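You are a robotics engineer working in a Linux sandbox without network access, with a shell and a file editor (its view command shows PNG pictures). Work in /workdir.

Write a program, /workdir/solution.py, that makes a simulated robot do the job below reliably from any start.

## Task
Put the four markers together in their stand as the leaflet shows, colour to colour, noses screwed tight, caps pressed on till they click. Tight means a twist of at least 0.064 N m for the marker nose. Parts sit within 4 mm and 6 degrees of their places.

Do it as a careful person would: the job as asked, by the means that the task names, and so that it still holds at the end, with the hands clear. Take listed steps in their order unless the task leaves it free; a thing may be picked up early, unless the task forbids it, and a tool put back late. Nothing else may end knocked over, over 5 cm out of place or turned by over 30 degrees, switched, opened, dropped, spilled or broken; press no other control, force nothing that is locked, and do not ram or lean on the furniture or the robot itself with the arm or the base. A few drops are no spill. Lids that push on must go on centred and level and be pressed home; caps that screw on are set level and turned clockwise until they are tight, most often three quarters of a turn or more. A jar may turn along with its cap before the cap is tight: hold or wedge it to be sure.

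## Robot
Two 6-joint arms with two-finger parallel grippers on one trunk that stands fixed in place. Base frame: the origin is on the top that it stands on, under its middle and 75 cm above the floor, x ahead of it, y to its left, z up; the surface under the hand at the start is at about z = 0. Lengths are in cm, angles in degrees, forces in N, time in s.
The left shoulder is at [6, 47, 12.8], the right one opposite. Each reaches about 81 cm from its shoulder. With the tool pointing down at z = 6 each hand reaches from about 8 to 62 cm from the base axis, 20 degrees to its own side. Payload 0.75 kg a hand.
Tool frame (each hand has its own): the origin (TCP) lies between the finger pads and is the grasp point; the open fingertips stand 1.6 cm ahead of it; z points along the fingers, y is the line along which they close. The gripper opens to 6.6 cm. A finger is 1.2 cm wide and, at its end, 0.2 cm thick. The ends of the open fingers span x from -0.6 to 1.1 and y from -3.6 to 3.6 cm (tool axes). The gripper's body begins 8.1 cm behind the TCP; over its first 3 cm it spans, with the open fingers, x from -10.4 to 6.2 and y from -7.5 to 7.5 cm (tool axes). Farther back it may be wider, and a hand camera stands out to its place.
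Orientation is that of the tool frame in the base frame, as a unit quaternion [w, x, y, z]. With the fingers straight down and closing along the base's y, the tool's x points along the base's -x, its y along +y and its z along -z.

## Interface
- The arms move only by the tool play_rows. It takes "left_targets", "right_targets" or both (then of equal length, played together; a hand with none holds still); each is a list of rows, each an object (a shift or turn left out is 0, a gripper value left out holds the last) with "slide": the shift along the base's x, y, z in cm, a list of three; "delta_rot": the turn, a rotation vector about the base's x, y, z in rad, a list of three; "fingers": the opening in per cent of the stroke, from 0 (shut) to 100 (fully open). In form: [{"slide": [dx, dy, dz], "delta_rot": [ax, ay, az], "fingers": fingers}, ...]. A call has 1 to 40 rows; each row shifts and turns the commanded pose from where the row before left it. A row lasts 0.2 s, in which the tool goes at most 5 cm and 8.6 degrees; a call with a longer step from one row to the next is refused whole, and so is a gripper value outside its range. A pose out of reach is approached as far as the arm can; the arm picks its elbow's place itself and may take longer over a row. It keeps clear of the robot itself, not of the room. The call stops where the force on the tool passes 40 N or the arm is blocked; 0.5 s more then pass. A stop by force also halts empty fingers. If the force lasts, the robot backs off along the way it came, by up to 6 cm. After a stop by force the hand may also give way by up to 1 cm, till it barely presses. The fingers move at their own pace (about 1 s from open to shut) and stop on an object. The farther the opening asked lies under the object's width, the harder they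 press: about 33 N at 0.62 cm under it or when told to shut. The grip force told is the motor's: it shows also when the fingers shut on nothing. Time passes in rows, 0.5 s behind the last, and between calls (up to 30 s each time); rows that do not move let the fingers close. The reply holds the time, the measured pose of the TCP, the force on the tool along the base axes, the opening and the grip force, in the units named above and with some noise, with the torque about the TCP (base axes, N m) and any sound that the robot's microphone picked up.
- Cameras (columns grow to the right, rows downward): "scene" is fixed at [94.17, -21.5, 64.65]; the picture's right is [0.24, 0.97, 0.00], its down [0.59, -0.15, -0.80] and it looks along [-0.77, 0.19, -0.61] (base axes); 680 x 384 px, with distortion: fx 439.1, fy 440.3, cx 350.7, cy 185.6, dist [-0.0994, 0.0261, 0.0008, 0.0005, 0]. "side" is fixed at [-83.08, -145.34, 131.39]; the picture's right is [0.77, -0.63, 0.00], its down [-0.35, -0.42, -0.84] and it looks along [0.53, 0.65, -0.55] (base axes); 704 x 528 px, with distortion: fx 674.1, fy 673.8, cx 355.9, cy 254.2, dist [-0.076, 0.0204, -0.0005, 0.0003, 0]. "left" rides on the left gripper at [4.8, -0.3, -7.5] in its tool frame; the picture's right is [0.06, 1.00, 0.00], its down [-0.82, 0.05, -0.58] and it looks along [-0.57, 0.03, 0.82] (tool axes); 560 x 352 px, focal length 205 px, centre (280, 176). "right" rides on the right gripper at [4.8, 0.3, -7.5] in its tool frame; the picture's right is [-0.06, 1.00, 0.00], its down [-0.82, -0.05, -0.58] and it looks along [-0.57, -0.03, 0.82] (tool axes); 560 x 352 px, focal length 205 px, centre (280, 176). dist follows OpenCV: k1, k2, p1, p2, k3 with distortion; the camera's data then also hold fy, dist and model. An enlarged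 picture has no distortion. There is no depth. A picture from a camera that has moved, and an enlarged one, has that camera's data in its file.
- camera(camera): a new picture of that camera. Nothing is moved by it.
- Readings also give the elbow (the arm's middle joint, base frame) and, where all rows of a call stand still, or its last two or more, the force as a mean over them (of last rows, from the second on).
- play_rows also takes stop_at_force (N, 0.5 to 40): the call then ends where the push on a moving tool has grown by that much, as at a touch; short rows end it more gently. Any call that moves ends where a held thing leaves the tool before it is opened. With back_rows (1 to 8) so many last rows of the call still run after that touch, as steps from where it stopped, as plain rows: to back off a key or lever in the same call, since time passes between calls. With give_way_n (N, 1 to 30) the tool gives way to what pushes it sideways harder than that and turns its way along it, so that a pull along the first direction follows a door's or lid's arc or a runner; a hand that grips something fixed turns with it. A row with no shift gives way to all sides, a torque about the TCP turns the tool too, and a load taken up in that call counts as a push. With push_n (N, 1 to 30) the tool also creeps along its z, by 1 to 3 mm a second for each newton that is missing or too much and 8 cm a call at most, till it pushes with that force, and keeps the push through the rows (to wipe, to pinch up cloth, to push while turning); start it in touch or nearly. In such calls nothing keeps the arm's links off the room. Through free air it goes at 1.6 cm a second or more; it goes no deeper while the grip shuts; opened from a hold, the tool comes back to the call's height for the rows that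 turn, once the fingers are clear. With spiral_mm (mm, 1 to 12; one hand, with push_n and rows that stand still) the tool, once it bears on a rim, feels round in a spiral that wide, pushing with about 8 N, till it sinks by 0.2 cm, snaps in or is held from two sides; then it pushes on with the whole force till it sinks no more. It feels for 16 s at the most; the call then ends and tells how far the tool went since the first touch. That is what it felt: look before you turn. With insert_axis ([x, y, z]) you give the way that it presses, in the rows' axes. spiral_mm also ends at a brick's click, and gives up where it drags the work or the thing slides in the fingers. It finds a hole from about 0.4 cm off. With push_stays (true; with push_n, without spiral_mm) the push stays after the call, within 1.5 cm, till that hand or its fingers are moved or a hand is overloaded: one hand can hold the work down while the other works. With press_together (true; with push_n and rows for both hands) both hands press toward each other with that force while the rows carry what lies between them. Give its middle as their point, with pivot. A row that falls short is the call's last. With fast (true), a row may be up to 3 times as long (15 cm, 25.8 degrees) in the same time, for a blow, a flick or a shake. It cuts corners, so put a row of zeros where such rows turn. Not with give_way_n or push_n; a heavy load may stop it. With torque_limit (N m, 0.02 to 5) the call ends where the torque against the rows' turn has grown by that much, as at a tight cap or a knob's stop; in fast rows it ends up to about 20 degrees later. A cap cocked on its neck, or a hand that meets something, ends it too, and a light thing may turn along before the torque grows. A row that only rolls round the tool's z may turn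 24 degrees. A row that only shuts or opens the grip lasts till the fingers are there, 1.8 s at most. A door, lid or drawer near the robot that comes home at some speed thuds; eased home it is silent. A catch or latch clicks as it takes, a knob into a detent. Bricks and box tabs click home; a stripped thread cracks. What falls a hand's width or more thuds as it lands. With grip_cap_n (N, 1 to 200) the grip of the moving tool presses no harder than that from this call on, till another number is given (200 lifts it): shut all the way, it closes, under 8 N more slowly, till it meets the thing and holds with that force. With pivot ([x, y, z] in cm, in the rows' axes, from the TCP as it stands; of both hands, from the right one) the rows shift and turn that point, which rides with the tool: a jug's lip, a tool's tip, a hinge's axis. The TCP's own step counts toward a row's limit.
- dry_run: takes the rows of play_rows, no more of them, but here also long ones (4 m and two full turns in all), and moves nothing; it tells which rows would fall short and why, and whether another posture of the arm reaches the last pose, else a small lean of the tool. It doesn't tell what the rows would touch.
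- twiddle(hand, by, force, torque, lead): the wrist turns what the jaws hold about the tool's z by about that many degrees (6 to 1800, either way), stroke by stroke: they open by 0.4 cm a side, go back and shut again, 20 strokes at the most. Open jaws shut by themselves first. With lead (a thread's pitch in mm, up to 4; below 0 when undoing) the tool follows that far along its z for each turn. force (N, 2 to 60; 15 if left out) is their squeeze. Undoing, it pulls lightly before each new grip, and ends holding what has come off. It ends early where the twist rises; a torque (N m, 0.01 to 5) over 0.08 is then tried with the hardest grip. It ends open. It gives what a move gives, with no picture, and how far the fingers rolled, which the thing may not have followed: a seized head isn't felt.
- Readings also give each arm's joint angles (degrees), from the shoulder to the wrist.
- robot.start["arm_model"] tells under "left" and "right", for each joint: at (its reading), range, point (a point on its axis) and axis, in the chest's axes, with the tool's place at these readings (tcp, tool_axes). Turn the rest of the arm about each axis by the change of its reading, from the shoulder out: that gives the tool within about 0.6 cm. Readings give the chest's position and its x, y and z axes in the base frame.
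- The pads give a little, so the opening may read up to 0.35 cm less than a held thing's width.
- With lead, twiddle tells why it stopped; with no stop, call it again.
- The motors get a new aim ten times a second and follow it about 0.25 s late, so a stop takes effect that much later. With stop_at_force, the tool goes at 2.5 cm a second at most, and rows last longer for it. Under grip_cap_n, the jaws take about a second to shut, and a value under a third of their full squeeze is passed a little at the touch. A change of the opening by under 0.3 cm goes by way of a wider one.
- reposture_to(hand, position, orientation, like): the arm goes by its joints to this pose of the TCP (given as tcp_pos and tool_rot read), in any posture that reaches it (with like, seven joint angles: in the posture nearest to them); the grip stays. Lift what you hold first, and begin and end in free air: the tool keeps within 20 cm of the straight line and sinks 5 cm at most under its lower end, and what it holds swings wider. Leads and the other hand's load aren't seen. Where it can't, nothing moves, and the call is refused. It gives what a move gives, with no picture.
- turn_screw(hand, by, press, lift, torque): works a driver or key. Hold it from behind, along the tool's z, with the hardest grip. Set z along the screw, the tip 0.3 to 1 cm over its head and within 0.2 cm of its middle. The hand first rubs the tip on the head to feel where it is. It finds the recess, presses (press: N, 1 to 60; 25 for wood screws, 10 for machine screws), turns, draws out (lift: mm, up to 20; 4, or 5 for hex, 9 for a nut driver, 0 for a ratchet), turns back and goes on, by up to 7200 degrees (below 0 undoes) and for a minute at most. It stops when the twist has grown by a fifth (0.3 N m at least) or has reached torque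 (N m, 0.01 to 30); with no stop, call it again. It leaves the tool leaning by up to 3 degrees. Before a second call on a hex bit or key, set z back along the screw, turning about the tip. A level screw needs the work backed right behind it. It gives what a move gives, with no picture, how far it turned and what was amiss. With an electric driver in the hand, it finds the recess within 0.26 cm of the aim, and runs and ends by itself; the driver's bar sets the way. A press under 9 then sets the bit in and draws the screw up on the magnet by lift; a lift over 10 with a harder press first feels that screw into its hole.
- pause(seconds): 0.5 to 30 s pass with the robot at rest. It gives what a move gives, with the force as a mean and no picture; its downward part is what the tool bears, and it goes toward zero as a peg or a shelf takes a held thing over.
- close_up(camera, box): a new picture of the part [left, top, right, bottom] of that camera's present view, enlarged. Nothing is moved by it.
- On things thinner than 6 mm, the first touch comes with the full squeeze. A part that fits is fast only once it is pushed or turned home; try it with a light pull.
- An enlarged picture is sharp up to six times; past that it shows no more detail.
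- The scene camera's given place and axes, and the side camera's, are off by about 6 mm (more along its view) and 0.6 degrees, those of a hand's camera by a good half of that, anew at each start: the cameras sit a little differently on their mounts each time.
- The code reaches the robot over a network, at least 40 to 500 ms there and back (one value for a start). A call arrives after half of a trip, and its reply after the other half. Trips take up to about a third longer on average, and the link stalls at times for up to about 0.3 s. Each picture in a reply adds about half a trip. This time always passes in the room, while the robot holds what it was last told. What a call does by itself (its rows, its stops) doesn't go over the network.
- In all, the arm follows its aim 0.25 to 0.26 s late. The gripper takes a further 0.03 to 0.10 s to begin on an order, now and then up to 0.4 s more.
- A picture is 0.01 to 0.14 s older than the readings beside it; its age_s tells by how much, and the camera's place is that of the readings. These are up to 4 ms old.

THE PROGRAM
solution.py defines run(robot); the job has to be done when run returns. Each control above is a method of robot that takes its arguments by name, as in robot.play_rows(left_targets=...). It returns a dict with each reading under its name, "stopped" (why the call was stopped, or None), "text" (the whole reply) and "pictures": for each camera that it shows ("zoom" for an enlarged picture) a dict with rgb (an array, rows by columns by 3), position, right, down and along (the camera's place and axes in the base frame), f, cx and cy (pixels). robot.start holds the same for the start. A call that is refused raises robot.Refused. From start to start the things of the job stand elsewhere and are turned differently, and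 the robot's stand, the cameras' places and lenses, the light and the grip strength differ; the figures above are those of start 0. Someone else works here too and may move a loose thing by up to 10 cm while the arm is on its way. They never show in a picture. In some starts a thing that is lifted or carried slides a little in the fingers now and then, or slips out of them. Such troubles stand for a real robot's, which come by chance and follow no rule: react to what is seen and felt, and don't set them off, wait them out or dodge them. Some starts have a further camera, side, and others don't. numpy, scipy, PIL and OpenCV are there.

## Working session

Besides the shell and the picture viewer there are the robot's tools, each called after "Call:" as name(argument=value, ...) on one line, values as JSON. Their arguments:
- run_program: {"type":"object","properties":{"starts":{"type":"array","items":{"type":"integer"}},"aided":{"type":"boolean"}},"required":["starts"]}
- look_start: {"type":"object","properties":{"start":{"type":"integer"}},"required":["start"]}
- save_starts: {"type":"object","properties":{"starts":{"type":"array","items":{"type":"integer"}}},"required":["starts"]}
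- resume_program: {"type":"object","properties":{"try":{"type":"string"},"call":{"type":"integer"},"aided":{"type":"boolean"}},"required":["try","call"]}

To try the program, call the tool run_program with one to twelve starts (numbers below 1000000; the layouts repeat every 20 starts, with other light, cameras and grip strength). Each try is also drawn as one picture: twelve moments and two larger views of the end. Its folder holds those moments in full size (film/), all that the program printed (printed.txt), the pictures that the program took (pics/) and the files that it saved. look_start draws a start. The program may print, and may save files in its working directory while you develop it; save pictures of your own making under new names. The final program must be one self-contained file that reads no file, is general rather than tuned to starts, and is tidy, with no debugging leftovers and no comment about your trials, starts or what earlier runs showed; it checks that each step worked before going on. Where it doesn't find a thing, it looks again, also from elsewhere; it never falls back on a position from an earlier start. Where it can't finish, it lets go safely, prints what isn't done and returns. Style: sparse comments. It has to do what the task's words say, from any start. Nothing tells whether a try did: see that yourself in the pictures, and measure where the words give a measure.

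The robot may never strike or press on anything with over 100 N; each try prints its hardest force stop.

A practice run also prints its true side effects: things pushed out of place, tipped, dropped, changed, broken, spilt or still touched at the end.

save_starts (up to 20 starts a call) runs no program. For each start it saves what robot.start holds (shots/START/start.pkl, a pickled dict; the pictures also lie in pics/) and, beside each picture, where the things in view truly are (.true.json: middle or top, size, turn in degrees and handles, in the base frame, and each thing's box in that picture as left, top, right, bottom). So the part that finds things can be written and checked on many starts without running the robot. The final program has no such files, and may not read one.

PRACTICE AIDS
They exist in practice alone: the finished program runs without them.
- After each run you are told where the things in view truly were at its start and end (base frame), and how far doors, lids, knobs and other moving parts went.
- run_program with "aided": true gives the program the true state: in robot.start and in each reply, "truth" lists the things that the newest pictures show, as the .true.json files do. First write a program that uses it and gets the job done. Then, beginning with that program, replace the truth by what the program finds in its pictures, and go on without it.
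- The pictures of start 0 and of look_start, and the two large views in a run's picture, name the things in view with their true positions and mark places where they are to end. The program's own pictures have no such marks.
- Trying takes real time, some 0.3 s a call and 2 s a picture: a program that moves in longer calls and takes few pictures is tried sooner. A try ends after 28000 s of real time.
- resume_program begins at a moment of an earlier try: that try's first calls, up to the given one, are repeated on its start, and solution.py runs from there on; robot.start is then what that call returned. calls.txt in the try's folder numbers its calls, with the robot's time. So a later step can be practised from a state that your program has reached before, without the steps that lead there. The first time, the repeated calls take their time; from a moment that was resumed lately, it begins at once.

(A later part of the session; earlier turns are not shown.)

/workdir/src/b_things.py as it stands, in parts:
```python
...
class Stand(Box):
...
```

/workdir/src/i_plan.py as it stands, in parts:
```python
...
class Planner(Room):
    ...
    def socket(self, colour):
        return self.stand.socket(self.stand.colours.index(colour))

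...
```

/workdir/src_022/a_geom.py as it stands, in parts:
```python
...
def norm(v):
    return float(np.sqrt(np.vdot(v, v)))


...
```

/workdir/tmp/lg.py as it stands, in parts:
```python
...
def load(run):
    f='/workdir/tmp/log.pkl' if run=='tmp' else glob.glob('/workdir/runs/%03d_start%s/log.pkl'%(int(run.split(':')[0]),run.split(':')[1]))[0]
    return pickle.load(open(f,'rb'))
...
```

Call:
run_program(starts=[401,403,404,406,408,409,412,413,415,416,418,419], aided=true)

```text
start 401: the program ran to its end; ended at 1498 s after 819 calls; force stops 0; side effects: none; picture: runs/025_start401/film.png
truly, at the start (base frame, cm): marker stand middle [23.8, 2.1, 1.9], turned -27.0 degrees; marker barrel middle [36.9, 24.0, 5.6], turned -90.0 degrees; ink cartridge middle [31.1, 17.0, 6.1], turned -90.0 degrees; marker barrel middle [25.3, 24.0, 5.6], turned -90.0 degrees; ink cartridge middle [42.7, 17.0, 6.1], turned -90.0 degrees; marker barrel middle [42.7, 24.0, 5.6], turned -90.0 degrees; ink cartridge middle [25.3, 17.0, 6.1], turned -90.0 degrees; marker barrel middle [31.1, 24.0, 5.6], turned -90.0 degrees; ink cartridge middle [36.9, 17.0, 6.1], turned -90.0 degrees; marker nose middle [45.2, -42.6, 1.1], turned 42.0 degrees; nib cap middle [38.0, -32.8, 2.8], turned 147.0 degrees; marker nose middle [23.3, -36.1, 3.0], turned 81.0 degrees; nib cap middle [36.7, -13.2, 2.0], turned 171.0 degrees; marker nose middle [53.4, -27.8, 3.0], turned -34.0 degrees; nib cap middle [45.2, 2.4, 2.0], turned -44.0 degrees; marker nose middle [32.4, -13.7, 3.0], turned -88.0 degrees
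truly, at the end (base frame, cm): marker stand middle [23.8, 2.1, 1.9], turned -27.0 degrees; marker barrel middle [15.3, 7.0, 5.5], turned -38.0 degrees; ink cartridge middle [15.3, 7.0, 6.4], turned 0.0 degrees; marker barrel middle [21.2, 4.1, 5.5], turned 30.0 degrees; ink cartridge middle [21.2, 4.1, 6.4], turned -81.0 degrees; marker barrel middle [27.0, 1.2, 5.5], turned 32.0 degrees; ink cartridge middle [27.0, 1.2, 6.4], turned -85.0 degrees; marker barrel middle [32.9, -1.8, 5.5], turned -126.0 degrees; ink cartridge middle [32.8, -1.8, 6.4], turned -96.0 degrees; marker nose middle [15.3, 7.0, 12.4], turned 144.0 degrees; nib cap middle [15.3, 7.0, 14.2], turned 73.0 degrees; marker nose middle [21.2, 4.1, 12.4], turned 113.0 degrees; nib cap middle [21.2, 4.1, 14.2], turned 83.0 degrees; marker nose middle [27.0, 1.2, 12.4], turned -24.0 degrees; nib cap middle [27.0, 1.2, 14.2], turned -78.0 degrees; marker nose middle [32.9, -1.8, 12.4], turned -47.0 degrees
red cap: the red cap is not where it was
all four markers are assembled
clock 1498 cpu 120 real 2216 pics 146

start 403: the program ran to its end; ended at 1409 s after 786 calls; force stops 0; side effects: none; picture: runs/025_start403/film.png
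truly, at the start (base frame, cm): marker stand middle [24.0, 5.8, 1.9], turned 144.0 degrees; marker barrel middle [41.9, 34.0, 5.6], turned -90.0 degrees; ink cartridge middle [36.1, 27.0, 6.1], turned -90.0 degrees; marker barrel middle [30.3, 34.0, 5.6], turned -90.0 degrees; ink cartridge middle [47.7, 27.0, 6.1], turned -90.0 degrees; marker barrel middle [47.7, 34.0, 5.6], turned -90.0 degrees; ink cartridge middle [30.3, 27.0, 6.1], turned -90.0 degrees; marker barrel middle [36.1, 34.0, 5.6], turned -90.0 degrees; ink cartridge middle [41.9, 27.0, 6.1], turned -90.0 degrees; marker nose middle [34.6, -34.8, 3.0], turned -121.0 degrees; nib cap middle [42.7, 1.7, 2.0], turned -142.0 degrees; marker nose middle [45.1, -6.7, 3.0], turned 167.0 degrees; nib cap middle [25.0, -6.0, 1.1], turned -98.0 degrees; marker nose middle [21.7, -19.7, 3.0], turned -130.0 degrees; nib cap middle [48.2, -0.6, 2.0], turned 63.0 degrees; marker nose middle [58.5, -21.2, 3.0], turned -82.0 degrees
truly, at the end (base frame, cm): marker stand middle [24.0, 5.7, 1.9], turned 144.0 degrees; marker barrel middle [31.7, -0.6, 5.5], turned -111.0 degrees; ink cartridge middle [31.7, -0.6, 6.4], turned -80.0 degrees; marker barrel middle [26.2, 3.3, 5.5], turned 8.0 degrees; ink cartridge middle [26.2, 3.4, 6.4], turned -90.0 degrees; marker barrel middle [21.0, 7.2, 5.5], turned -87.0 degrees; ink cartridge middle [21.0, 7.1, 6.4], turned -86.0 degrees; marker barrel middle [15.5, 11.0, 5.5], turned -70.0 degrees; ink cartridge middle [15.5, 11.0, 6.4], turned -68.0 degrees; marker nose middle [31.7, -0.6, 12.4], turned -155.0 degrees; nib cap middle [31.7, -0.6, 14.2], turned 174.0 degrees; marker nose middle [26.2, 3.3, 12.4], turned -134.0 degrees; nib cap middle [26.2, 3.3, 14.2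], turned -82.0 degrees; marker nose middle [21.0, 7.2, 12.4], turned 155.0 degrees; nib cap middle [21.0, 7.2, 14.2], turned 112.0 degrees; marker nose middle [15.5, 11.0, 12.4], turned 32.0 degrees
all four markers are assembled
clock 1409 cpu 105 real 2034 pics 134

start 404: the program ran to its end; ended at 2516 s after 1156 calls; force stops 0; side effects: none; picture: runs/025_start404/film.png
truly, at the start (base frame, cm): marker stand middle [35.4, 0.3, 1.9], turned 0.0 degrees; marker barrel middle [41.0, 34.1, 5.6], turned -89.0 degrees; ink cartridge middle [35.3, 27.0, 6.1], turned -89.0 degrees; marker barrel middle [29.4, 34.0, 5.6], turned -89.0 degrees; ink cartridge middle [46.9, 27.1, 6.1], turned -89.0 degrees; marker barrel middle [46.8, 34.1, 5.6], turned -89.0 degrees; ink cartridge middle [29.5, 27.0, 6.1], turned -89.0 degrees; marker barrel middle [35.2, 34.0, 5.6], turned -89.0 degrees; ink cartridge middle [41.1, 27.1, 6.1], turned -89.0 degrees; marker nose middle [38.5, -33.7, 3.0], turned 175.0 degrees; nib cap middle [38.7, -8.2, 2.0], turned -170.0 degrees; marker nose middle [46.1, 13.2, 3.0], turned 52.0 degrees; nib cap middle [31.8, -21.8, 2.8], turned -104.0 degrees; marker nose middle [18.0, -19.0, 1.1], turned 46.0 degrees; nib cap middle [46.5, -32.7, 2.0], turned -171.0 degrees; marker nose middle [29.5, -8.2, 3.0], turned 165.0 degrees
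truly, at the end (base frame, cm): marker stand middle [35.4, 0.1, 1.9], turned -1.0 degrees; marker barrel middle [25.5, 0.8, 5.5], turned -58.0 degrees; ink cartridge middle [25.5, 0.9, 6.4], turned -64.0 degrees; marker barrel middle [32.1, 0.8, 5.5], turned -37.0 degrees; ink cartridge middle [32.1, 0.8, 6.4], turned -26.0 degrees; marker barrel middle [38.6, 0.7, 5.5], turned 59.0 degrees; ink cartridge middle [38.6, 0.8, 6.4], turned 107.0 degrees; marker barrel middle [45.3, 0.6, 5.5], turned 3.0 degrees; ink cartridge middle [45.3, 0.6, 6.4], turned -83.0 degrees; marker nose middle [25.5, 0.8, 12.4], turned 43.0 degrees; nib cap middle [25.5, 0.8, 14.2], turned 86.0 degrees; marker nose middle [32.1, 0.8, 12.4], turned 126.0 degrees; nib cap middle [32.1, 0.8, 14.2], turned 60.0 degrees; marker nose middle [38.6, 0.7, 12.4], turned -81.0 degrees; nib cap middle [38.6, 0.7, 14.2], turned 22.0 degrees; marker nose middle [45.3, 0.6, 12.4], turned -88.0 degrees
green nose: the green nose is not tight
green nose: the green nose is not tight
all four markers are assembled
clock 2516 cpu 129 real 3414 pics 164

start 406: the program ran to its end; ended at 1530 s after 790 calls; force stops 0; side effects: none; picture: runs/025_start406/film.png
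truly, at the start (base frame, cm): marker stand middle [23.3, -3.9, 1.9], turned -96.0 degrees; marker barrel middle [31.9, 24.0, 5.6], turned -90.0 degrees; ink cartridge middle [26.1, 17.0, 6.1], turned -90.0 degrees; marker barrel middle [20.3, 24.0, 5.6], turned -90.0 degrees; ink cartridge middle [37.7, 17.0, 6.1], turned -90.0 degrees; marker barrel middle [37.7, 24.0, 5.6], turned -90.0 degrees; ink cartridge middle [20.3, 17.0, 6.1], turned -90.0 degrees; marker barrel middle [26.1, 24.0, 5.6], turned -90.0 degrees; ink cartridge middle [31.9, 17.0, 6.1], turned -90.0 degrees; marker nose middle [41.8, -13.8, 3.0], turned 173.0 degrees; nib cap middle [48.3, -36.5, 2.0], turned 0.0 degrees; marker nose middle [13.2, -7.9, 3.0], turned 14.0 degrees; nib cap middle [43.2, -6.5, 2.0], turned -45.0 degrees; marker nose middle [29.8, -40.5, 1.1], turned -8.0 degrees; nib cap middle [45.1, -27.9, 2.0], turned -146.0 degrees; marker nose middle [33.1, -11.9, 3.0], turned -113.0 degrees
truly, at the end (base frame, cm): marker stand middle [23.3, -3.9, 1.9], turned -96.0 degrees; marker barrel middle [25.0, 5.9, 5.5], turned -92.0 degrees; ink cartridge middle [25.1, 5.9, 6.4], turned 13.0 degrees; marker barrel middle [24.2, -0.7, 5.5], turned -86.0 degrees; ink cartridge middle [24.1, -0.7, 6.4], turned -72.0 degrees; marker barrel middle [23.5, -7.2, 5.5], turned -144.0 degrees; ink cartridge middle [23.4, -7.2, 6.4], turned 11.0 degrees; marker barrel middle [22.7, -13.8, 5.5], turned 38.0 degrees; ink cartridge middle [22.8, -13.8, 6.4], turned 158.0 degrees; marker nose middle [25.0, 5.9, 12.4], turned -131.0 degrees; nib cap middle [25.0, 5.9, 14.2], turned 61.0 degrees; marker nose middle [24.2, -0.7, 12.4], turned -131.0 degrees; nib cap middle [24.2, -0.7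, 14.2], turned -15.0 degrees; marker nose middle [23.5, -7.2, 12.4], turned -147.0 degrees; nib cap middle [23.5, -7.2, 14.2], turned -100.0 degrees; marker nose middle [22.7, -13.8, 12.4], turned -91.0 degrees
all four markers are assembled
clock 1530 cpu 105 real 2196 pics 138

start 408: the program ran to its end; ended at 1544 s after 852 calls; force stops 0; side effects: none; picture: runs/025_start408/film.png
truly, at the start (base frame, cm): marker stand middle [22.2, -3.0, 1.9], turned 35.0 degrees; marker barrel middle [41.9, 24.0, 5.6], turned -90.0 degrees; ink cartridge middle [36.1, 17.0, 6.1], turned -90.0 degrees; marker barrel middle [30.3, 24.0, 5.6], turned -90.0 degrees; ink cartridge middle [47.7, 17.0, 6.1], turned -90.0 degrees; marker barrel middle [47.7, 24.0, 5.6], turned -90.0 degrees; ink cartridge middle [30.3, 17.0, 6.1], turned -90.0 degrees; marker barrel middle [36.1, 24.0, 5.6], turned -90.0 degrees; ink cartridge middle [41.9, 17.0, 6.1], turned -90.0 degrees; marker nose middle [45.3, 0.7, 3.0], turned 71.0 degrees; nib cap middle [32.2, -35.0, 1.1], turned 177.0 degrees; marker nose middle [51.6, 5.6, 3.0], turned -63.0 degrees; nib cap middle [50.4, -10.6, 2.0], turned 63.0 degrees; marker nose middle [46.1, -29.1, 3.8], turned 35.0 degrees; nib cap middle [25.3, -39.7, 2.0], turned 77.0 degrees; marker nose middle [23.0, -19.7, 3.0], turned -110.0 degrees
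truly, at the end (base frame, cm): marker stand middle [22.2, -3.0, 1.9], turned 35.0 degrees; marker barrel middle [13.7, -8.3, 5.5], turned -97.0 degrees; ink cartridge middle [13.7, -8.2, 6.4], turned -80.0 degrees; marker barrel middle [19.1, -4.4, 5.5], turned -89.0 degrees; ink cartridge middle [19.0, -4.3, 6.4], turned -119.0 degrees; marker barrel middle [24.5, -0.6, 5.5], turned -42.0 degrees; ink cartridge middle [24.4, -0.6, 6.4], turned -65.0 degrees; marker barrel middle [29.9, 3.3, 5.5], turned -162.0 degrees; ink cartridge middle [29.9, 3.4, 6.4], turned -87.0 degrees; marker nose middle [13.7, -8.3, 12.4], turned 81.0 degrees; nib cap middle [13.7, -8.3, 14.2], turned 134.0 degrees; marker nose middle [19.1, -4.4, 12.4], turned -68.0 degrees; nib cap middle [19.1, -4.4, 14.2], turned 93.0 degrees; marker nose middle [24.5, -0.6, 12.4], turned -64.0 degrees; nib cap middle [24.5, -0.6, 14.2], turned -73.0 degrees; marker nose middle [29.9, 3.3, 12.4], turned 158.0 degrees
all four markers are assembled
clock 1544 cpu 103 real 2156 pics 136

start 409: the program ran to its end; ended at 1699 s after 961 calls; force stops 0; side effects: none; picture: runs/025_start409/film.png
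truly, at the start (base frame, cm): marker stand middle [31.6, 6.6, 1.9], turned -175.0 degrees; marker barrel middle [36.9, 29.0, 5.6], turned -90.0 degrees; ink cartridge middle [31.1, 22.0, 6.1], turned -90.0 degrees; marker barrel middle [25.3, 29.0, 5.6], turned -90.0 degrees; ink cartridge middle [42.7, 22.0, 6.1], turned -90.0 degrees; marker barrel middle [42.7, 29.0, 5.6], turned -90.0 degrees; ink cartridge middle [25.3, 22.0, 6.1], turned -90.0 degrees; marker barrel middle [31.1, 29.0, 5.6], turned -90.0 degrees; ink cartridge middle [36.9, 22.0, 6.1], turned -90.0 degrees; marker nose middle [39.8, -22.6, 3.8], turned 174.0 degrees; nib cap middle [51.6, -22.3, 2.0], turned 108.0 degrees; marker nose middle [40.6, -7.3, 3.0], turned -154.0 degrees; nib cap middle [19.0, -10.2, 2.0], turned -67.0 degrees; marker nose middle [34.4, -20.0, 3.8], turned 103.0 degrees; nib cap middle [35.5, -7.0, 2.0], turned 34.0 degrees; marker nose middle [17.2, -23.3, 3.0], turned 76.0 degrees
truly, at the end (base frame, cm): marker stand middle [31.6, 6.6, 1.9], turned -175.0 degrees; marker barrel middle [41.5, 7.0, 5.5], turned -59.0 degrees; ink cartridge middle [41.6, 6.9, 6.4], turned 67.0 degrees; marker barrel middle [35.0, 6.2, 5.5], turned 76.0 degrees; ink cartridge middle [34.9, 6.3, 6.4], turned -70.0 degrees; marker barrel middle [28.4, 5.8, 5.5], turned -25.0 degrees; ink cartridge middle [28.4, 5.7, 6.4], turned 36.0 degrees; marker barrel middle [21.8, 5.1, 5.5], turned -105.0 degrees; ink cartridge middle [21.8, 5.2, 6.4], turned -76.0 degrees; marker nose middle [41.5, 7.0, 12.4], turned -117.0 degrees; nib cap middle [41.5, 7.0, 14.2], turned 62.0 degrees; marker nose middle [35.0, 6.2, 12.4], turned -158.0 degrees; nib cap middle [35.0, 6.2, 14.2], turned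 -39.0 degrees; marker nose middle [28.4, 5.8, 12.4], turned -170.0 degrees; nib cap middle [28.4, 5.8, 14.2], turned -74.0 degrees; marker nose middle [21.8, 5.1, 12.4], turned -31.0 degrees
red cap: the red cap is not where it was
all four markers are assembled
clock 1699 cpu 117 real 2422 pics 150

start 412: the program ran to its end; ended at 1302 s after 754 calls; force stops 0; side effects: none; picture: runs/025_start412/film.png
truly, at the start (base frame, cm): marker stand middle [32.7, 7.6, 1.9], turned 101.0 degrees; marker barrel middle [41.3, 34.1, 5.6], turned -90.0 degrees; ink cartridge middle [35.5, 27.0, 6.1], turned -90.0 degrees; marker barrel middle [29.7, 34.0, 5.6], turned -90.0 degrees; ink cartridge middle [47.1, 27.1, 6.1], turned -90.0 degrees; marker barrel middle [47.1, 34.1, 5.6], turned -90.0 degrees; ink cartridge middle [29.7, 27.0, 6.1], turned -90.0 degrees; marker barrel middle [35.5, 34.0, 5.6], turned -90.0 degrees; ink cartridge middle [41.3, 27.1, 6.1], turned -90.0 degrees; marker nose middle [49.4, 0.7, 3.0], turned 114.0 degrees; nib cap middle [52.2, -30.4, 2.0], turned -172.0 degrees; marker nose middle [18.5, 1.0, 3.0], turned 77.0 degrees; nib cap middle [48.9, -25.6, 2.0], turned 98.0 degrees; marker nose middle [43.0, -0.4, 3.0], turned 114.0 degrees; nib cap middle [22.9, -20.9, 2.0], turned -81.0 degrees; marker nose middle [34.1, -33.5, 3.0], turned -78.0 degrees
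truly, at the end (base frame, cm): marker stand middle [32.7, 7.6, 1.9], turned 101.0 degrees; marker barrel middle [34.0, -2.3, 5.5], turned -119.0 degrees; ink cartridge middle [34.0, -2.2, 6.4], turned 132.0 degrees; marker barrel middle [32.7, 4.2, 5.5], turned -41.0 degrees; ink cartridge middle [32.6, 4.2, 6.4], turned -116.0 degrees; marker barrel middle [31.5, 10.7, 5.5], turned -77.0 degrees; ink cartridge middle [31.5, 10.6, 6.4], turned -40.0 degrees; marker barrel middle [30.1, 17.1, 5.5], turned -43.0 degrees; ink cartridge middle [30.2, 17.1, 6.4], turned -13.0 degrees; marker nose middle [34.0, -2.3, 12.4], turned 134.0 degrees; nib cap middle [34.0, -2.3, 14.2], turned -156.0 degrees; marker nose middle [32.7, 4.2, 12.4], turned 55.0 degrees; nib cap middle [32.7, 4.2, 14.2], turned -109.0 degrees; marker nose middle [31.5, 10.7, 12.4], turned 135.0 degrees; nib cap middle [31.5, 10.7, 14.2], turned 39.0 degrees; marker nose middle [30.1, 17.1, 12.4], turned -121.0 degrees
all four markers are assembled
clock 1302 cpu 107 real 1926 pics 132

start 413: the program ran to its end; ended at 1737 s after 803 calls; force stops 0; side effects: none; picture: runs/025_start413/film.png
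truly, at the start (base frame, cm): marker stand middle [15.6, 12.4, 1.9], turned 10.0 degrees; marker barrel middle [31.9, 34.0, 5.6], turned -90.0 degrees; ink cartridge middle [26.1, 27.0, 6.1], turned -90.0 degrees; marker barrel middle [20.3, 34.0, 5.6], turned -90.0 degrees; ink cartridge middle [37.7, 27.0, 6.1], turned -90.0 degrees; marker barrel middle [37.7, 34.0, 5.6], turned -90.0 degrees; ink cartridge middle [20.3, 27.0, 6.1], turned -90.0 degrees; marker barrel middle [26.1, 34.0, 5.6], turned -90.0 degrees; ink cartridge middle [31.9, 27.0, 6.1], turned -90.0 degrees; marker nose middle [15.7, -28.8, 3.0], turned -53.0 degrees; nib cap middle [31.2, -31.1, 2.0], turned -126.0 degrees; marker nose middle [35.1, -18.6, 3.8], turned 150.0 degrees; nib cap middle [35.1, -4.4, 2.0], turned 23.0 degrees; marker nose middle [44.3, -18.7, 3.0], turned -17.0 degrees; nib cap middle [12.6, -0.5, 2.0], turned -174.0 degrees; marker nose middle [28.7, -2.9, 3.0], turned 142.0 degrees
truly, at the end (base frame, cm): marker stand middle [15.6, 12.4, 1.9], turned 10.0 degrees; marker barrel middle [5.7, 11.2, 5.5], turned -86.0 degrees; ink cartridge middle [5.6, 11.2, 6.4], turned -161.0 degrees; marker barrel middle [12.3, 12.4, 5.5], turned 170.0 degrees; ink cartridge middle [12.3, 12.4, 6.4], turned 143.0 degrees; marker barrel middle [18.6, 13.5, 5.5], turned -79.0 degrees; ink cartridge middle [18.6, 13.5, 6.4], turned -88.0 degrees; marker barrel middle [25.2, 14.8, 5.5], turned -138.0 degrees; ink cartridge middle [25.2, 14.8, 6.4], turned -137.0 degrees; marker nose middle [5.7, 11.2, 12.4], turned -49.0 degrees; nib cap middle [5.7, 11.2, 14.2], turned -165.0 degrees; marker nose middle [12.3, 12.4, 12.4], turned 141.0 degrees; nib cap middle [12.3, 12.4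, 14.2], turned -147.0 degrees; marker nose middle [18.6, 13.5, 12.4], turned -27.0 degrees; nib cap middle [18.6, 13.5, 14.2], turned 41.0 degrees; marker nose middle [25.2, 14.8, 12.4], turned -127.0 degrees
red cap: the right arm was stopped: out of reach
all four markers are assembled
clock 1737 cpu 107 real 2369 pics 139

start 415: the program ran to its end; ended at 1513 s after 894 calls; force stops 0; side effects: none; picture: runs/025_start415/film.png
truly, at the start (base frame, cm): marker stand middle [21.0, 9.2, 1.9], turned -165.0 degrees; marker barrel middle [36.9, 29.0, 5.6], turned -90.0 degrees; ink cartridge middle [31.1, 22.0, 6.1], turned -90.0 degrees; marker barrel middle [25.3, 29.0, 5.6], turned -90.0 degrees; ink cartridge middle [42.7, 22.0, 6.1], turned -90.0 degrees; marker barrel middle [42.7, 29.0, 5.6], turned -90.0 degrees; ink cartridge middle [25.3, 22.0, 6.1], turned -90.0 degrees; marker barrel middle [31.1, 29.0, 5.6], turned -90.0 degrees; ink cartridge middle [36.9, 22.0, 6.1], turned -90.0 degrees; marker nose middle [18.2, -3.0, 3.0], turned -57.0 degrees; nib cap middle [29.2, -26.2, 2.8], turned 111.0 degrees; marker nose middle [22.2, -26.9, 3.8], turned -52.0 degrees; nib cap middle [17.9, -17.2, 2.0], turned 115.0 degrees; marker nose middle [37.0, -32.4, 3.0], turned -78.0 degrees; nib cap middle [40.1, -23.6, 2.8], turned -112.0 degrees; marker nose middle [36.5, -37.8, 3.0], turned 155.0 degrees
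truly, at the end (base frame, cm): marker stand middle [21.0, 9.2, 1.9], turned -165.0 degrees; marker barrel middle [30.8, 11.2, 5.5], turned 46.0 degrees; ink cartridge middle [30.8, 11.2, 6.4], turned 15.0 degrees; marker barrel middle [24.4, 9.5, 5.5], turned 19.0 degrees; ink cartridge middle [24.4, 9.5, 6.4], turned -43.0 degrees; marker barrel middle [18.0, 7.7, 5.5], turned -52.0 degrees; ink cartridge middle [17.9, 7.7, 6.4], turned -5.0 degrees; marker barrel middle [11.6, 6.0, 5.5], turned -50.0 degrees; ink cartridge middle [11.6, 6.0, 6.4], turned -61.0 degrees; marker nose middle [30.8, 11.2, 12.4], turned 92.0 degrees; nib cap middle [30.8, 11.2, 14.2], turned 6.0 degrees; marker nose middle [24.4, 9.5, 12.4], turned 120.0 degrees; nib cap middle [24.4, 9.5, 14.2], turned 8.0 degrees; marker nose middle [18.0, 7.7, 12.4], turned -71.0 degrees; nib cap middle [18.0, 7.7, 14.2], turned -68.0 degrees; marker nose middle [11.6, 6.0, 12.4], turned -175.0 degrees
all four markers are assembled
clock 1513 cpu 113 real 2237 pics 144

start 416: the program ran to its end; ended at 1755 s after 903 calls; force stops 0; side effects: none; picture: runs/025_start416/film.png
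truly, at the start (base frame, cm): marker stand middle [23.2, 6.7, 1.9], turned 16.0 degrees; marker barrel middle [31.9, 29.0, 5.6], turned -90.0 degrees; ink cartridge middle [26.1, 22.0, 6.1], turned -90.0 degrees; marker barrel middle [20.3, 29.0, 5.6], turned -90.0 degrees; ink cartridge middle [37.7, 22.0, 6.1], turned -90.0 degrees; marker barrel middle [37.7, 29.0, 5.6], turned -90.0 degrees; ink cartridge middle [20.3, 22.0, 6.1], turned -90.0 degrees; marker barrel middle [26.1, 29.0, 5.6], turned -90.0 degrees; ink cartridge middle [31.9, 22.0, 6.1], turned -90.0 degrees; marker nose middle [23.6, -25.6, 3.8], turned -62.0 degrees; nib cap middle [32.6, -7.3, 2.0], turned -14.0 degrees; marker nose middle [19.5, -10.5, 3.0], turned -46.0 degrees; nib cap middle [34.0, -24.8, 2.8], turned 46.0 degrees; marker nose middle [35.9, -32.4, 3.0], turned -120.0 degrees; nib cap middle [28.9, -16.1, 2.8], turned -159.0 degrees; marker nose middle [46.7, -25.4, 3.0], turned 132.0 degrees
truly, at the end (base frame, cm): marker stand middle [23.2, 6.7, 1.9], turned 16.0 degrees; marker barrel middle [13.5, 4.5, 5.5], turned 84.0 degrees; ink cartridge middle [13.4, 4.6, 6.4], turned 157.0 degrees; marker barrel middle [19.8, 6.3, 5.5], turned -129.0 degrees; ink cartridge middle [19.9, 6.3, 6.4], turned -143.0 degrees; marker barrel middle [26.2, 8.2, 5.5], turned -17.0 degrees; ink cartridge middle [26.1, 8.2, 6.4], turned 117.0 degrees; marker barrel middle [32.6, 9.9, 5.5], turned 121.0 degrees; ink cartridge middle [32.6, 10.0, 6.4], turned -152.0 degrees; marker nose middle [13.5, 4.5, 12.4], turned -96.0 degrees; nib cap middle [13.5, 4.5, 14.2], turned 17.0 degrees; marker nose middle [19.8, 6.3, 12.4], turned 41.0 degrees; nib cap middle [19.8, 6.3, 14.2],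 turned 89.0 degrees; marker nose middle [26.2, 8.2, 12.4], turned 48.0 degrees; nib cap middle [26.2, 8.2, 14.2], turned 111.0 degrees; marker nose middle [32.6, 9.9, 12.4], turned 92.0 degrees
all four markers are assembled
clock 1754 cpu 117 real 2415 pics 176

start 418: the program ran to its end; ended at 1676 s after 824 calls; force stops 0; side effects: none; picture: runs/025_start418/film.png
truly, at the start (base frame, cm): marker stand middle [26.1, 1.4, 1.9], turned -174.0 degrees; marker barrel middle [31.9, 29.0, 5.6], turned -90.0 degrees; ink cartridge middle [26.1, 22.0, 6.1], turned -90.0 degrees; marker barrel middle [20.3, 29.0, 5.6], turned -90.0 degrees; ink cartridge middle [37.7, 22.0, 6.1], turned -90.0 degrees; marker barrel middle [37.7, 29.0, 5.6], turned -90.0 degrees; ink cartridge middle [20.3, 22.0, 6.1], turned -90.0 degrees; marker barrel middle [26.1, 29.0, 5.6], turned -90.0 degrees; ink cartridge middle [31.9, 22.0, 6.1], turned -90.0 degrees; marker nose middle [13.3, -20.7, 3.0], turned -175.0 degrees; nib cap middle [35.8, -23.1, 2.8], turned -19.0 degrees; marker nose middle [38.9, -16.1, 3.8], turned -112.0 degrees; nib cap middle [20.4, -15.4, 2.8], turned -25.0 degrees; marker nose middle [38.4, 12.3, 3.0], turned 14.0 degrees; nib cap middle [18.6, -31.0, 1.1], turned -178.0 degrees; marker nose middle [30.2, -10.1, 3.0], turned 56.0 degrees
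truly, at the end (base frame, cm): marker stand middle [26.1, 1.4, 1.9], turned -174.0 degrees; marker barrel middle [36.0, 1.8, 5.5], turned -33.0 degrees; ink cartridge middle [36.0, 1.7, 6.4], turned -16.0 degrees; marker barrel middle [29.4, 1.2, 5.5], turned 7.0 degrees; ink cartridge middle [29.4, 1.1, 6.4], turned -63.0 degrees; marker barrel middle [23.0, 0.5, 5.5], turned -155.0 degrees; ink cartridge middle [22.9, 0.5, 6.4], turned -35.0 degrees; marker barrel middle [16.4, -0.2, 5.5], turned -40.0 degrees; ink cartridge middle [16.3, -0.2, 6.4], turned 83.0 degrees; marker nose middle [36.0, 1.8, 12.4], turned 17.0 degrees; nib cap middle [36.0, 1.8, 14.2], turned -109.0 degrees; marker nose middle [29.4, 1.2, 12.4], turned -25.0 degrees; nib cap middle [29.4, 1.2, 14.2], turned -42.0 degrees; marker nose middle [23.0, 0.5, 12.4], turned -66.0 degrees; nib cap middle [23.0, 0.5, 14.2], turned 15.0 degrees; marker nose middle [16.4, -0.2, 12.4], turned 81.0 degrees
all four markers are assembled
clock 1676 cpu 109 real 2409 pics 134

start 419: the program ran to its end; ended at 1517 s after 812 calls; force stops 0; side effects: none; picture: runs/025_start419/film.png
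truly, at the start (base frame, cm): marker stand middle [24.5, 1.4, 1.9], turned -95.0 degrees; marker barrel middle [32.4, 28.8, 5.6], turned -91.0 degrees; ink cartridge middle [26.4, 22.0, 6.1], turned -91.0 degrees; marker barrel middle [20.8, 29.1, 5.6], turned -91.0 degrees; ink cartridge middle [38.0, 21.7, 6.1], turned -91.0 degrees; marker barrel middle [38.2, 28.7, 5.6], turned -91.0 degrees; ink cartridge middle [20.6, 22.1, 6.1], turned -91.0 degrees; marker barrel middle [26.6, 29.0, 5.6], turned -91.0 degrees; ink cartridge middle [32.2, 21.8, 6.1], turned -91.0 degrees; marker nose middle [29.5, -40.6, 3.0], turned -80.0 degrees; nib cap middle [15.8, -9.9, 2.0], turned 93.0 degrees; marker nose middle [33.5, -32.9, 3.0], turned 166.0 degrees; nib cap middle [39.9, 9.7, 2.0], turned -175.0 degrees; marker nose middle [33.5, -1.5, 3.0], turned 71.0 degrees; nib cap middle [36.5, 14.6, 2.0], turned 164.0 degrees; marker nose middle [14.7, 7.9, 3.0], turned 3.0 degrees
truly, at the end (base frame, cm): marker stand middle [24.5, 1.4, 1.9], turned -95.0 degrees; marker barrel middle [26.0, 11.3, 5.5], turned -149.0 degrees; ink cartridge middle [25.9, 11.3, 6.4], turned -152.0 degrees; marker barrel middle [25.3, 4.6, 5.5], turned -62.0 degrees; ink cartridge middle [25.3, 4.6, 6.4], turned -165.0 degrees; marker barrel middle [24.7, -1.9, 5.5], turned -95.0 degrees; ink cartridge middle [24.7, -1.9, 6.4], turned -66.0 degrees; marker barrel middle [24.1, -8.6, 5.5], turned -70.0 degrees; ink cartridge middle [24.2, -8.6, 6.4], turned -148.0 degrees; marker nose middle [26.0, 11.3, 12.4], turned 16.0 degrees; nib cap middle [26.0, 11.3, 14.2], turned 80.0 degrees; marker nose middle [25.3, 4.6, 12.4], turned -24.0 degrees; nib cap middle [25.3, 4.6, 14.2],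 turned -23.0 degrees; marker nose middle [24.7, -1.9, 12.4], turned -100.0 degrees; nib cap middle [24.7, -1.9, 14.2], turned 120.0 degrees; marker nose middle [24.1, -8.6, 12.4], turned 68.0 degrees
all four markers are assembled
clock 1517 cpu 100 real 2156 pics 132
```

```bash
cd /workdir; rm -rf src_025; cp -r src src_025; cd tmp; cat > rel2.py <<'E'
from lg import *
for r in sys.argv[1:]:
    start,log=load(r);out={}
    for i,e in enumerate(log):
        T=e['truth'] or []
        for n in T:
            if n['name']=='marker nose' and 12.2<n['centre'][2]<13.5:
                for b in T:
                    if b['name']=='marker barrel' and norm(np.subtract(b['centre'],n['centre'])[:2])<1.5:
                        st=Stand(*e['stand'][:2]);c=e['stand'][2][int(np.argmin([norm((st.socket(k)-b['centre'])[:2]) for k in range(4)]))]
                        x=(round((b['yaw']-n['yaw'])%360),n['centre'][2])
                        if not out.get(c) or out[c][-1]!=x: out.setdefault(c,[]).append(x)
    print(r,' | '.join(c+' '+' '.join('%d@%.1f'%((a-v[-1][0]+180)%360-180,z) for a,z in v) for c,v in out.items()))
E
timeout 300 python3 rel2.py $(for s in 401 403 404 406 408 409 412 413 415 416 418 419; do echo 25:$s; done); cd ..; grep -H "TROUBLE\|PLUNGE\|    ! " runs/025_*/notes.txt | grep -v "heard: snap" | sed 's/runs.025_start//; s/.notes.txt//' | cut -c1-220
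```

```text
25:401 green 3@13.0 1@12.4 0@12.4 | blue 2@13.0 0@12.4 | red 3@13.0 0@12.4 | black 0@13.0 0@12.4
25:403 black 0@13.0 0@12.4 | red 0@13.0 0@12.4 | blue 0@13.0 0@12.4 | green 3@13.0 0@12.4
25:404 green 0@13.0 1@12.4 0@12.4 | blue 0@13.0 0@12.4 | red 7@13.0 0@12.4 -1@12.4 0@12.4 | black 0@13.0 1@12.4 0@12.4
25:406 green 1@13.0 0@12.4 | blue 0@13.0 1@12.4 0@12.4 | red 0@13.0 0@12.4 | black 0@13.0 0@12.4
25:408 black 3@13.0 1@12.4 0@12.4 | red 2@13.0 -1@12.4 0@12.4 | blue 6@13.0 1@12.4 0@12.4 | green 6@13.0 0@12.4
25:409 black 0@13.0 1@12.4 0@12.4 | red 4@13.0 0@12.4 | blue 7@13.0 0@12.4 | green 0@13.0 0@12.4
25:412 black 6@13.0 -1@12.4 0@12.4 | red 5@13.0 0@12.4 | blue 6@13.0 0@12.4 | green 2@13.0 0@12.4
25:413 green 4@13.0 -1@12.4 0@12.4 | blue 1@13.0 2@13.0 0@12.4 | black 0@13.0 0@12.4 | red 0@13.0 0@12.4
25:415 black 0@13.0 0@12.4 | red 1@13.0 1@12.4 0@12.4 | green 4@13.0 1@12.4 0@12.4 | blue 0@13.0 -1@13.0 0@12.4
25:416 green 5@13.0 -1@12.4 0@12.4 | blue 6@13.0 0@12.4 | black 1@13.0 1@12.4 0@12.4 | red 5@13.0 0@12.4
25:418 black 0@13.0 -1@12.4 0@12.4 | red 0@13.0 0@12.4 | blue 0@13.0 0@12.4 | green 0@13.0 0@12.4
25:419 green 4@13.0 0@12.4 | blue 6@13.0 0@12.4 1@12.4 0@12.4 | red 5@13.0 0@12.4 | black 2@13.0 -1@12.4 0@12.4
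401:1320.8 #725 p120 TROUBLE the red cap is not where it was
404: 963.2 #453 p77 TROUBLE the green nose is not tight
404:1236.0 #573 p93 TROUBLE the green nose is not tight
408: 342.3 #199 p46     ! ["right hand out of reach, approached as far as the arm can: row 24 (row 24: the arm would meet the robot's body; short by 1.3 cm and 4.0 degrees)"] None
409:1471.8 #833 p118 TROUBLE the red cap is not where it was
413: 987.2 #467 p88     ! ['left hand out of reach, approached as far as the arm can: row 3 (row 3: joint 1 at its end (1 is at the shoulder); short by 0.9 cm and 1.0 degrees)'] None
413:1634.4 #757 p126     ! ["right hand out of reach, approached as far as the arm can: row 21 (row 21: the arm would meet the robot's body; short by 1.6 cm and 2.0 degrees)"] None
413:1635.6 #758 p126     ! ["right hand out of reach, approached as far as the arm can: row 1 (row 1: the arm would meet the robot's body; short by 2.2 cm and 3.0 degrees)"] None
413:1635.6 #758 p126 TROUBLE the right arm was stopped: out of reach
```

```bash
cd /workdir; for f in runs/025_start*/notes.txt; do awk -v f=$f '/ screw /{if(l)print f, l, s; l=$5" "$7" lean "$9; s=""} /stroke/{ if ($5>10) s=s" "$5":"$7"/"$9 substr($10,1,1)} END{if(l)print f, l, s}' $f; done | sed 's/runs.025_start//; s/.notes.txt//; s/ 16:/ /g' | cut -c1-200
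```

```text
401 green right lean 0  56/80T 39/80T 70/70F 70/70F
401 blue left lean 0  33/80T 41/80T 69/70F 69/70F
401 red left lean 0  24/80T 41/80T 69/70F 69/70F
401 black left lean 0  29/80T 4/80T 69/70F 69/70F
403 black right lean 0  30/80T 55/80T 69/70F 70/70F
403 red left lean 0  26/80T 17/80T 69/70F 69/70F
403 blue left lean 0  22/80T 42/80T 70/70F 69/70F
403 green left lean 0  21/80T 24/80T 69/70F 69/70F
404 green left lean 36  78/80F 78/80F 78/80F 78/80F 78/80F 78/80F 78/80F 78/80F 78/80F 78/80F
404 green left lean 36  17:78/80F 17:78/80F 17:78/80F 17:78/80F 17:78/80F 17:78/80F 17:78/80F 17:78/80F 17:78/80F 17:78/80F
404 blue left lean 12  66/80T 79/80F 72/80F 71/80T 69/70F 69/70F
404 red left lean 0  36/80T 14/80T 69/70F 69/70F
404 black left lean 0  34/80T 12/80T 68/70F 69/70F
404 green left lean 24  18:78/80F 18:36/80T 18:78/80F 18:79/80F 18:61/80T 18:69/70F 18:69/70F
406 green right lean 0  23/80T 41/80T 69/70F 69/70F
406 blue right lean 0  73/80F 7/80T 43/80T 69/70F 70/70F
406 red right lean 0  21/80T 32/80T 69/70F 70/70F
406 black left lean 0  19/80T 37/80T 69/70F 69/70F
408 black right lean 0  30/80T 38/80T 69/70F 69/70F
408 red right lean 0  22/80T 80/80F 16/80T 69/70F 69/70F
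408 blue left lean 0  38/80T 36/80T 69/70F 70/70F
408 green left lean 0  49/80T 36/80T 69/70F 69/70F
409 black left lean 12  79/80F 79/80F 59/80T 79/80F 17/80T 69/70F 69/70F
409 red left lean 0  34/80T 14/80T 69/70F 69/70F
409 blue left lean 0  16/80T 27/80T 69/70F 69/70F
409 green left lean 0  30/80T 78/80F 13/80T 69/70F 69/70F
412 black right lean 0  50/80T 44/80T 69/70F 70/70F
412 red left lean 0  46/80T 42/80T 70/70F 70/70F
412 blue left lean 0  33/80T 18/80T 70/70F 69/70F
412 green left lean 0  36/80T 3/80T 69/70F 69/70F
413 green left lean 0  54/80T 53/80T 69/70F 69/70F
413 blue left lean 0  27/80T 37/80T 69/70F 69/70F
413 black left lean 0  25/80T 8/80T 69/70F 69/70F
413 red left lean 0  29/80T 7/80T 69/70F 69/70F
415 black left lean 0  21/80T 25/80T 69/70F 69/70F
415 red left lean 0  15/80T 20/80T 69/70F 69/70F
415 green left lean 0  18/80T 11/80T 69/70F 69/70F
415 blue left lean 0  24/80T 26/80T 69/70F 69/70F
416 green left lean 0  54/80T 53/80T 69/70F 70/70F
416 blue left lean 0  74/80F 72/80F 38/80T 71/80T 70/70F 69/70F
416 black right lean 0  27/80T 52/80T 69/70F 69/70F
416 red left lean 0  40/80T 13/80T 69/70F 69/70F
418 black left lean 12  78/80F 53/80T 78/80F 79/80F 55/80T 68/70F 69/70F
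418 red left lean 0  34/80T 20/80T 69/70F 69/70F
418 blue left lean 0  27/80T 16/80T 69/70F 69/70F
418 green left lean 0  24/80T 25/80T 69/70F 69/70F
419 green right lean 0  14/80T 14/80T 69/70F 69/70F
419 blue left lean 0  34/80T 36/80T 69/70F 70/70F
419 red left lean 0  34/80T 34/80T 69/70F 69/70F
419 black left lean 0  31/80T 79/80F 54/80T 69/70F 69/70F
```

```bash
cd /workdir; grep "stroke\|screw" runs/025_start404/notes.txt | sed -n '1,22p;36,42p' | sed 's/stopped in row \([0-9]*\) .*/STOP\1/; s/  */ /g' | cut -c1-140; grep -B2 -A6 TROUBLE runs/025_start401/notes.txt runs/025_start409/notes.txt | sed 's/runs.025_start//; s/.notes.txt//;s/  */ /g' | cut -c1-250
```

```text
 558.0 #290 p75 screw green nose left lean 36 10.55466687238612 -109.44533312761386
 586.1 #301 p76 stroke 8 0.1 119 of 120 False w 2.41 [-0.07 -0.29 -0.06] [-3.4, 3.1, 8.5] [-0.08, -0.07, 0.06] 
 606.1 #309 p76 stroke 8 0.1 119 of 120 False w 2.49 [ 0.03 -0.28 -0.27] [-3.6, 4.8, 8.9] [-0.12, -0.09, 0.05] 
 624.8 #316 p76 stroke 8 0.1 119 of 120 False w 2.49 [-0.03 -0.13 -0.47] [-4.0, 2.8, 8.3] [-0.27, 0.02, 0.1] 
 643.6 #323 p76 stroke 8 0.1 119 of 120 False w 2.39 [-0.04 -0.18 -0.23] [-5.3, 3.8, 8.8] [-0.02, 0.01, 0.06] 
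 664.2 #331 p76 stroke 8 0.1 119 of 120 False w 2.47 [-0.12 -0.41 -0.33] [-4.1, 2.9, 9.2] [-0.12, -0.1, 0.11] 
 682.8 #338 p76 stroke 8 0.1 119 of 120 False w 2.49 [-0.07 -0.14 -0.51] [-3.3, 3.7, 9.3] [-0.06, -0.07, 0.07] 
 701.7 #345 p76 stroke 8 0.1 119 of 120 False w 2.38 [ 0.01 -0.14 -0.26] [-3.9, 3.9, 9.1] [-0.03, 0.03, 0.06] 
 720.0 #352 p76 stroke 8 0.1 119 of 120 False w 2.47 [-0.03 -0.34 -0.19] [-3.6, 2.7, 9.3] [-0.15, -0.07, 0.02] 
 740.3 #360 p76 stroke 8 0.1 119 of 120 False w 2.47 [-0.19 -0.34 -0.08] [-4.1, 3.7, 8.7] [-0.04, 0.01, 0.07] 
 760.7 #368 p76 stroke 8 0.1 119 of 120 False w 2.40 [-0.09 -0.36 0.09] [-3.9, 3.0, 9.3] [-0.12, -0.09, 0.1] 
 780.3 #376 p76 stroke 16 0.09 78 of 80 False w 2.44 [-0.04 -0.5 -0.16] [-3.5, 2.6, 18.1] [-0.22, -0.04, 0.09] 
 798.1 #384 p76 stroke 16 0.09 78 of 80 False w 2.41 [-0.02 -0.56 -0.11] [-5.1, 3.6, 19.4] [-0.08, -0.04, 0.13] 
 815.2 #391 p76 stroke 16 0.09 78 of 80 False w 2.42 [-0. -0.53 -0.34] [-4.0, 2.8, 18.0] [-0.17, -0.09, 0.13] 
 834.4 #399 p76 stroke 16 0.08 78 of 80 False w 2.40 [-0. -0.54 -0.27] [-3.9, 2.7, 17.9] [-0.19, -0.03, 0.17] 
 854.0 #407 p76 stroke 16 0.08 78 of 80 False w 2.38 [ 0.08 -0.48 -0.08] [-3.3, 3.0, 18.7] [-0.14, -0.07, 0.15] 
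 873.4 #415 p76 stroke 16 0.07 78 of 80 False w 2.39 [ 0.05 -0.63 -0.19] [-3.6, 3.3, 19.3] [-0.12, -0.03, 0.13] 
 893.3 #423 p76 stroke 16 0.07 78 of 80 False w 2.41 [ 0. -0.5 -0.19] [-1.9, 1.7, 18.3] [0.0, 0.08, 0.11] 
 914.2 #431 p76 stroke 16 0.064 78 of 80 False w 2.40 [ 0.01 -0.33 -0.44] [-4.7, 3.4, 19.4] [-0.1, 0.06, 0.12] 
 934.2 #439 p76 stroke 16 0.064 78 of 80 False w 2.39 [-0.07 -0.68 -0.4 ] [-3.3, 4.3, 18.6] [-0.09, -0.08, 0.14] 
 954.9 #447 p76 stroke 16 0.064 78 of 80 False w 2.40 [-0.03 -0.42 -0.5 ] [-4.9, 4.0, 19.0] [-0.04, 0.0, 0.14] 
1033.4 #488 p91 screw green nose left lean 36 10.62961034110191 -109.37038965889809
1436.4 #670 p115 stroke 8 0.1 120 of 120 False w 2.51 [ 0.02 -0.05 -0.19] [-1.5, 1.7, 9.4] [0.03, -0.03, 0.03] 
1452.5 #677 p115 stroke 8 0.1 119 of 120 False w 2.45 [-0.04 -0.1 -0.21] [-3.3, 5.9, 8.5] [-0.09, -0.11, 0.05] 
1468.9 #684 p115 stroke 8 0.1 120 of 120 False w 2.40 [ 0.17 -0.1 -0.14] [-4.2, 5.9, 10.6] [-0.09, -0.12, 0.02] 
1485.5 #691 p115 stroke 8 0.1 119 of 120 False w 2.52 [ 0. -0.19 -0.18] [-3.9, 3.9, 8.5] [-0.12, -0.14, 0.06] 
1504.2 #699 p115 stroke 8 0.1 119 of 120 False w 2.45 [-0.04 -0.15 -0.02] [-4.0, 4.7, 8.9] [-0.17, -0.14, 0.04] 
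1520.8 #706 p115 stroke 8 0.1 120 of 120 False w 2.44 [ 0.04 -0.09 -0.1 ] [-3.8, 4.4, 9.8] [-0.05, -0.21, 0.06] 
1535.0 #712 p115 stroke 8 0.1 119 of 120 False w 2.49 [-0.13 -0.41 -0.4 ] [-3.7, 5.3, 10.4] [-0.04, 0.02, 0.03] 
401-1309.6 #722 p119 pick red cap [ 36.36 -12.9 2. ] right lean 15 spin 60
401-1320.8 #725 p120 sight red cap [-1.68 -1.68 0. ] [-0. 0. 1.] share 0.00 agree 0.00 [0. 0. 0. 0. 0. 0. 0. 0. 0. 0.]
401:1320.8 #725 p120 TROUBLE the red cap is not where it was
401-1377.1 #759 p133 stand [23.43 2.34 3.7 ] -26.612522571961062 0.9080234833659491
401-1377.1 #759 p133 stock [50.78 -2.17 0.7 ] [array([33.6, 20.8, 0. ]), array([ 33.6, -26.4, 0. ])] [] [('green barrel', [32.6, -1.6, 5.5]), ('blue barrel', [26.7, 1.4, 5.5]), ('red barrel', [20.8, 4.4, 5.5]), ('black barrel', [14.9, 7.3, 5.5]), ('g
401-1377.1 #759 p133 pick red cap [ 30.44 -12.23 2. ] right lean 15 spin 150
401-1388.8 #761 p134 sight red cap [-0.06 -0.04 0.01] [ 0. -0. 1.] share 0.79 agree 1.00 [0.78 0.78 0.78 0.79 0.79 0.78 0.78 0.78 0.78 0.78]
401-1395.0 #764 p134 at grip [-0.06 0.03 0.01]
401-1397.4 #766 p134 insert red cap [20.75 4.36 15.42] spin 60
--
409-1461.4 #831 p117 pick red cap [ 19.81 -10. 2. ] left lean 15 spin 285
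409-1471.8 #833 p118 sight red cap [-1.65 1.65 0. ] [0. 0. 1.] share 0.00 agree 0.00 [0. 0. 0. 0. 0. 0. 0. 0. 0. 0.]
409:1471.8 #833 p118 TROUBLE the red cap is not where it was
409-1530.3 #868 p131 stand [32.37 6.83 3.7 ] -174.54607160264752 0.9863407620416966
409-1530.3 #868 p131 stock [50.28 8.11 0.7 ] [array([34.4, 25.6, 0. ]), array([ 34.4, -21.2, 0. ])] [] [('black barrel', [42.3, 7.2, 5.5]), ('red barrel', [35.7, 6.5, 5.5]), ('blue barrel', [29.1, 5.9, 5.5]), ('green barrel', [22.6, 5.3, 5.5]), ('bla
409-1530.3 #868 p131 pick red cap [ 26.58 -11.79 2. ] left lean 28 spin 255
409-1541.0 #870 p132 sight red cap [ 0.4 -0.14 0.01] [-0.01 0. 1. ] share 0.71 agree 1.00 [0.7 0.7 0.7 0.7 0.7 0.71 0.7 0.06 0.04 0.7 ]
409-1548.5 #874 p132 at grip [-0.11 -0.18 -0.14]
409-1551.0 #876 p132 insert red cap [35.71 6.55 15.42] spin 285
```

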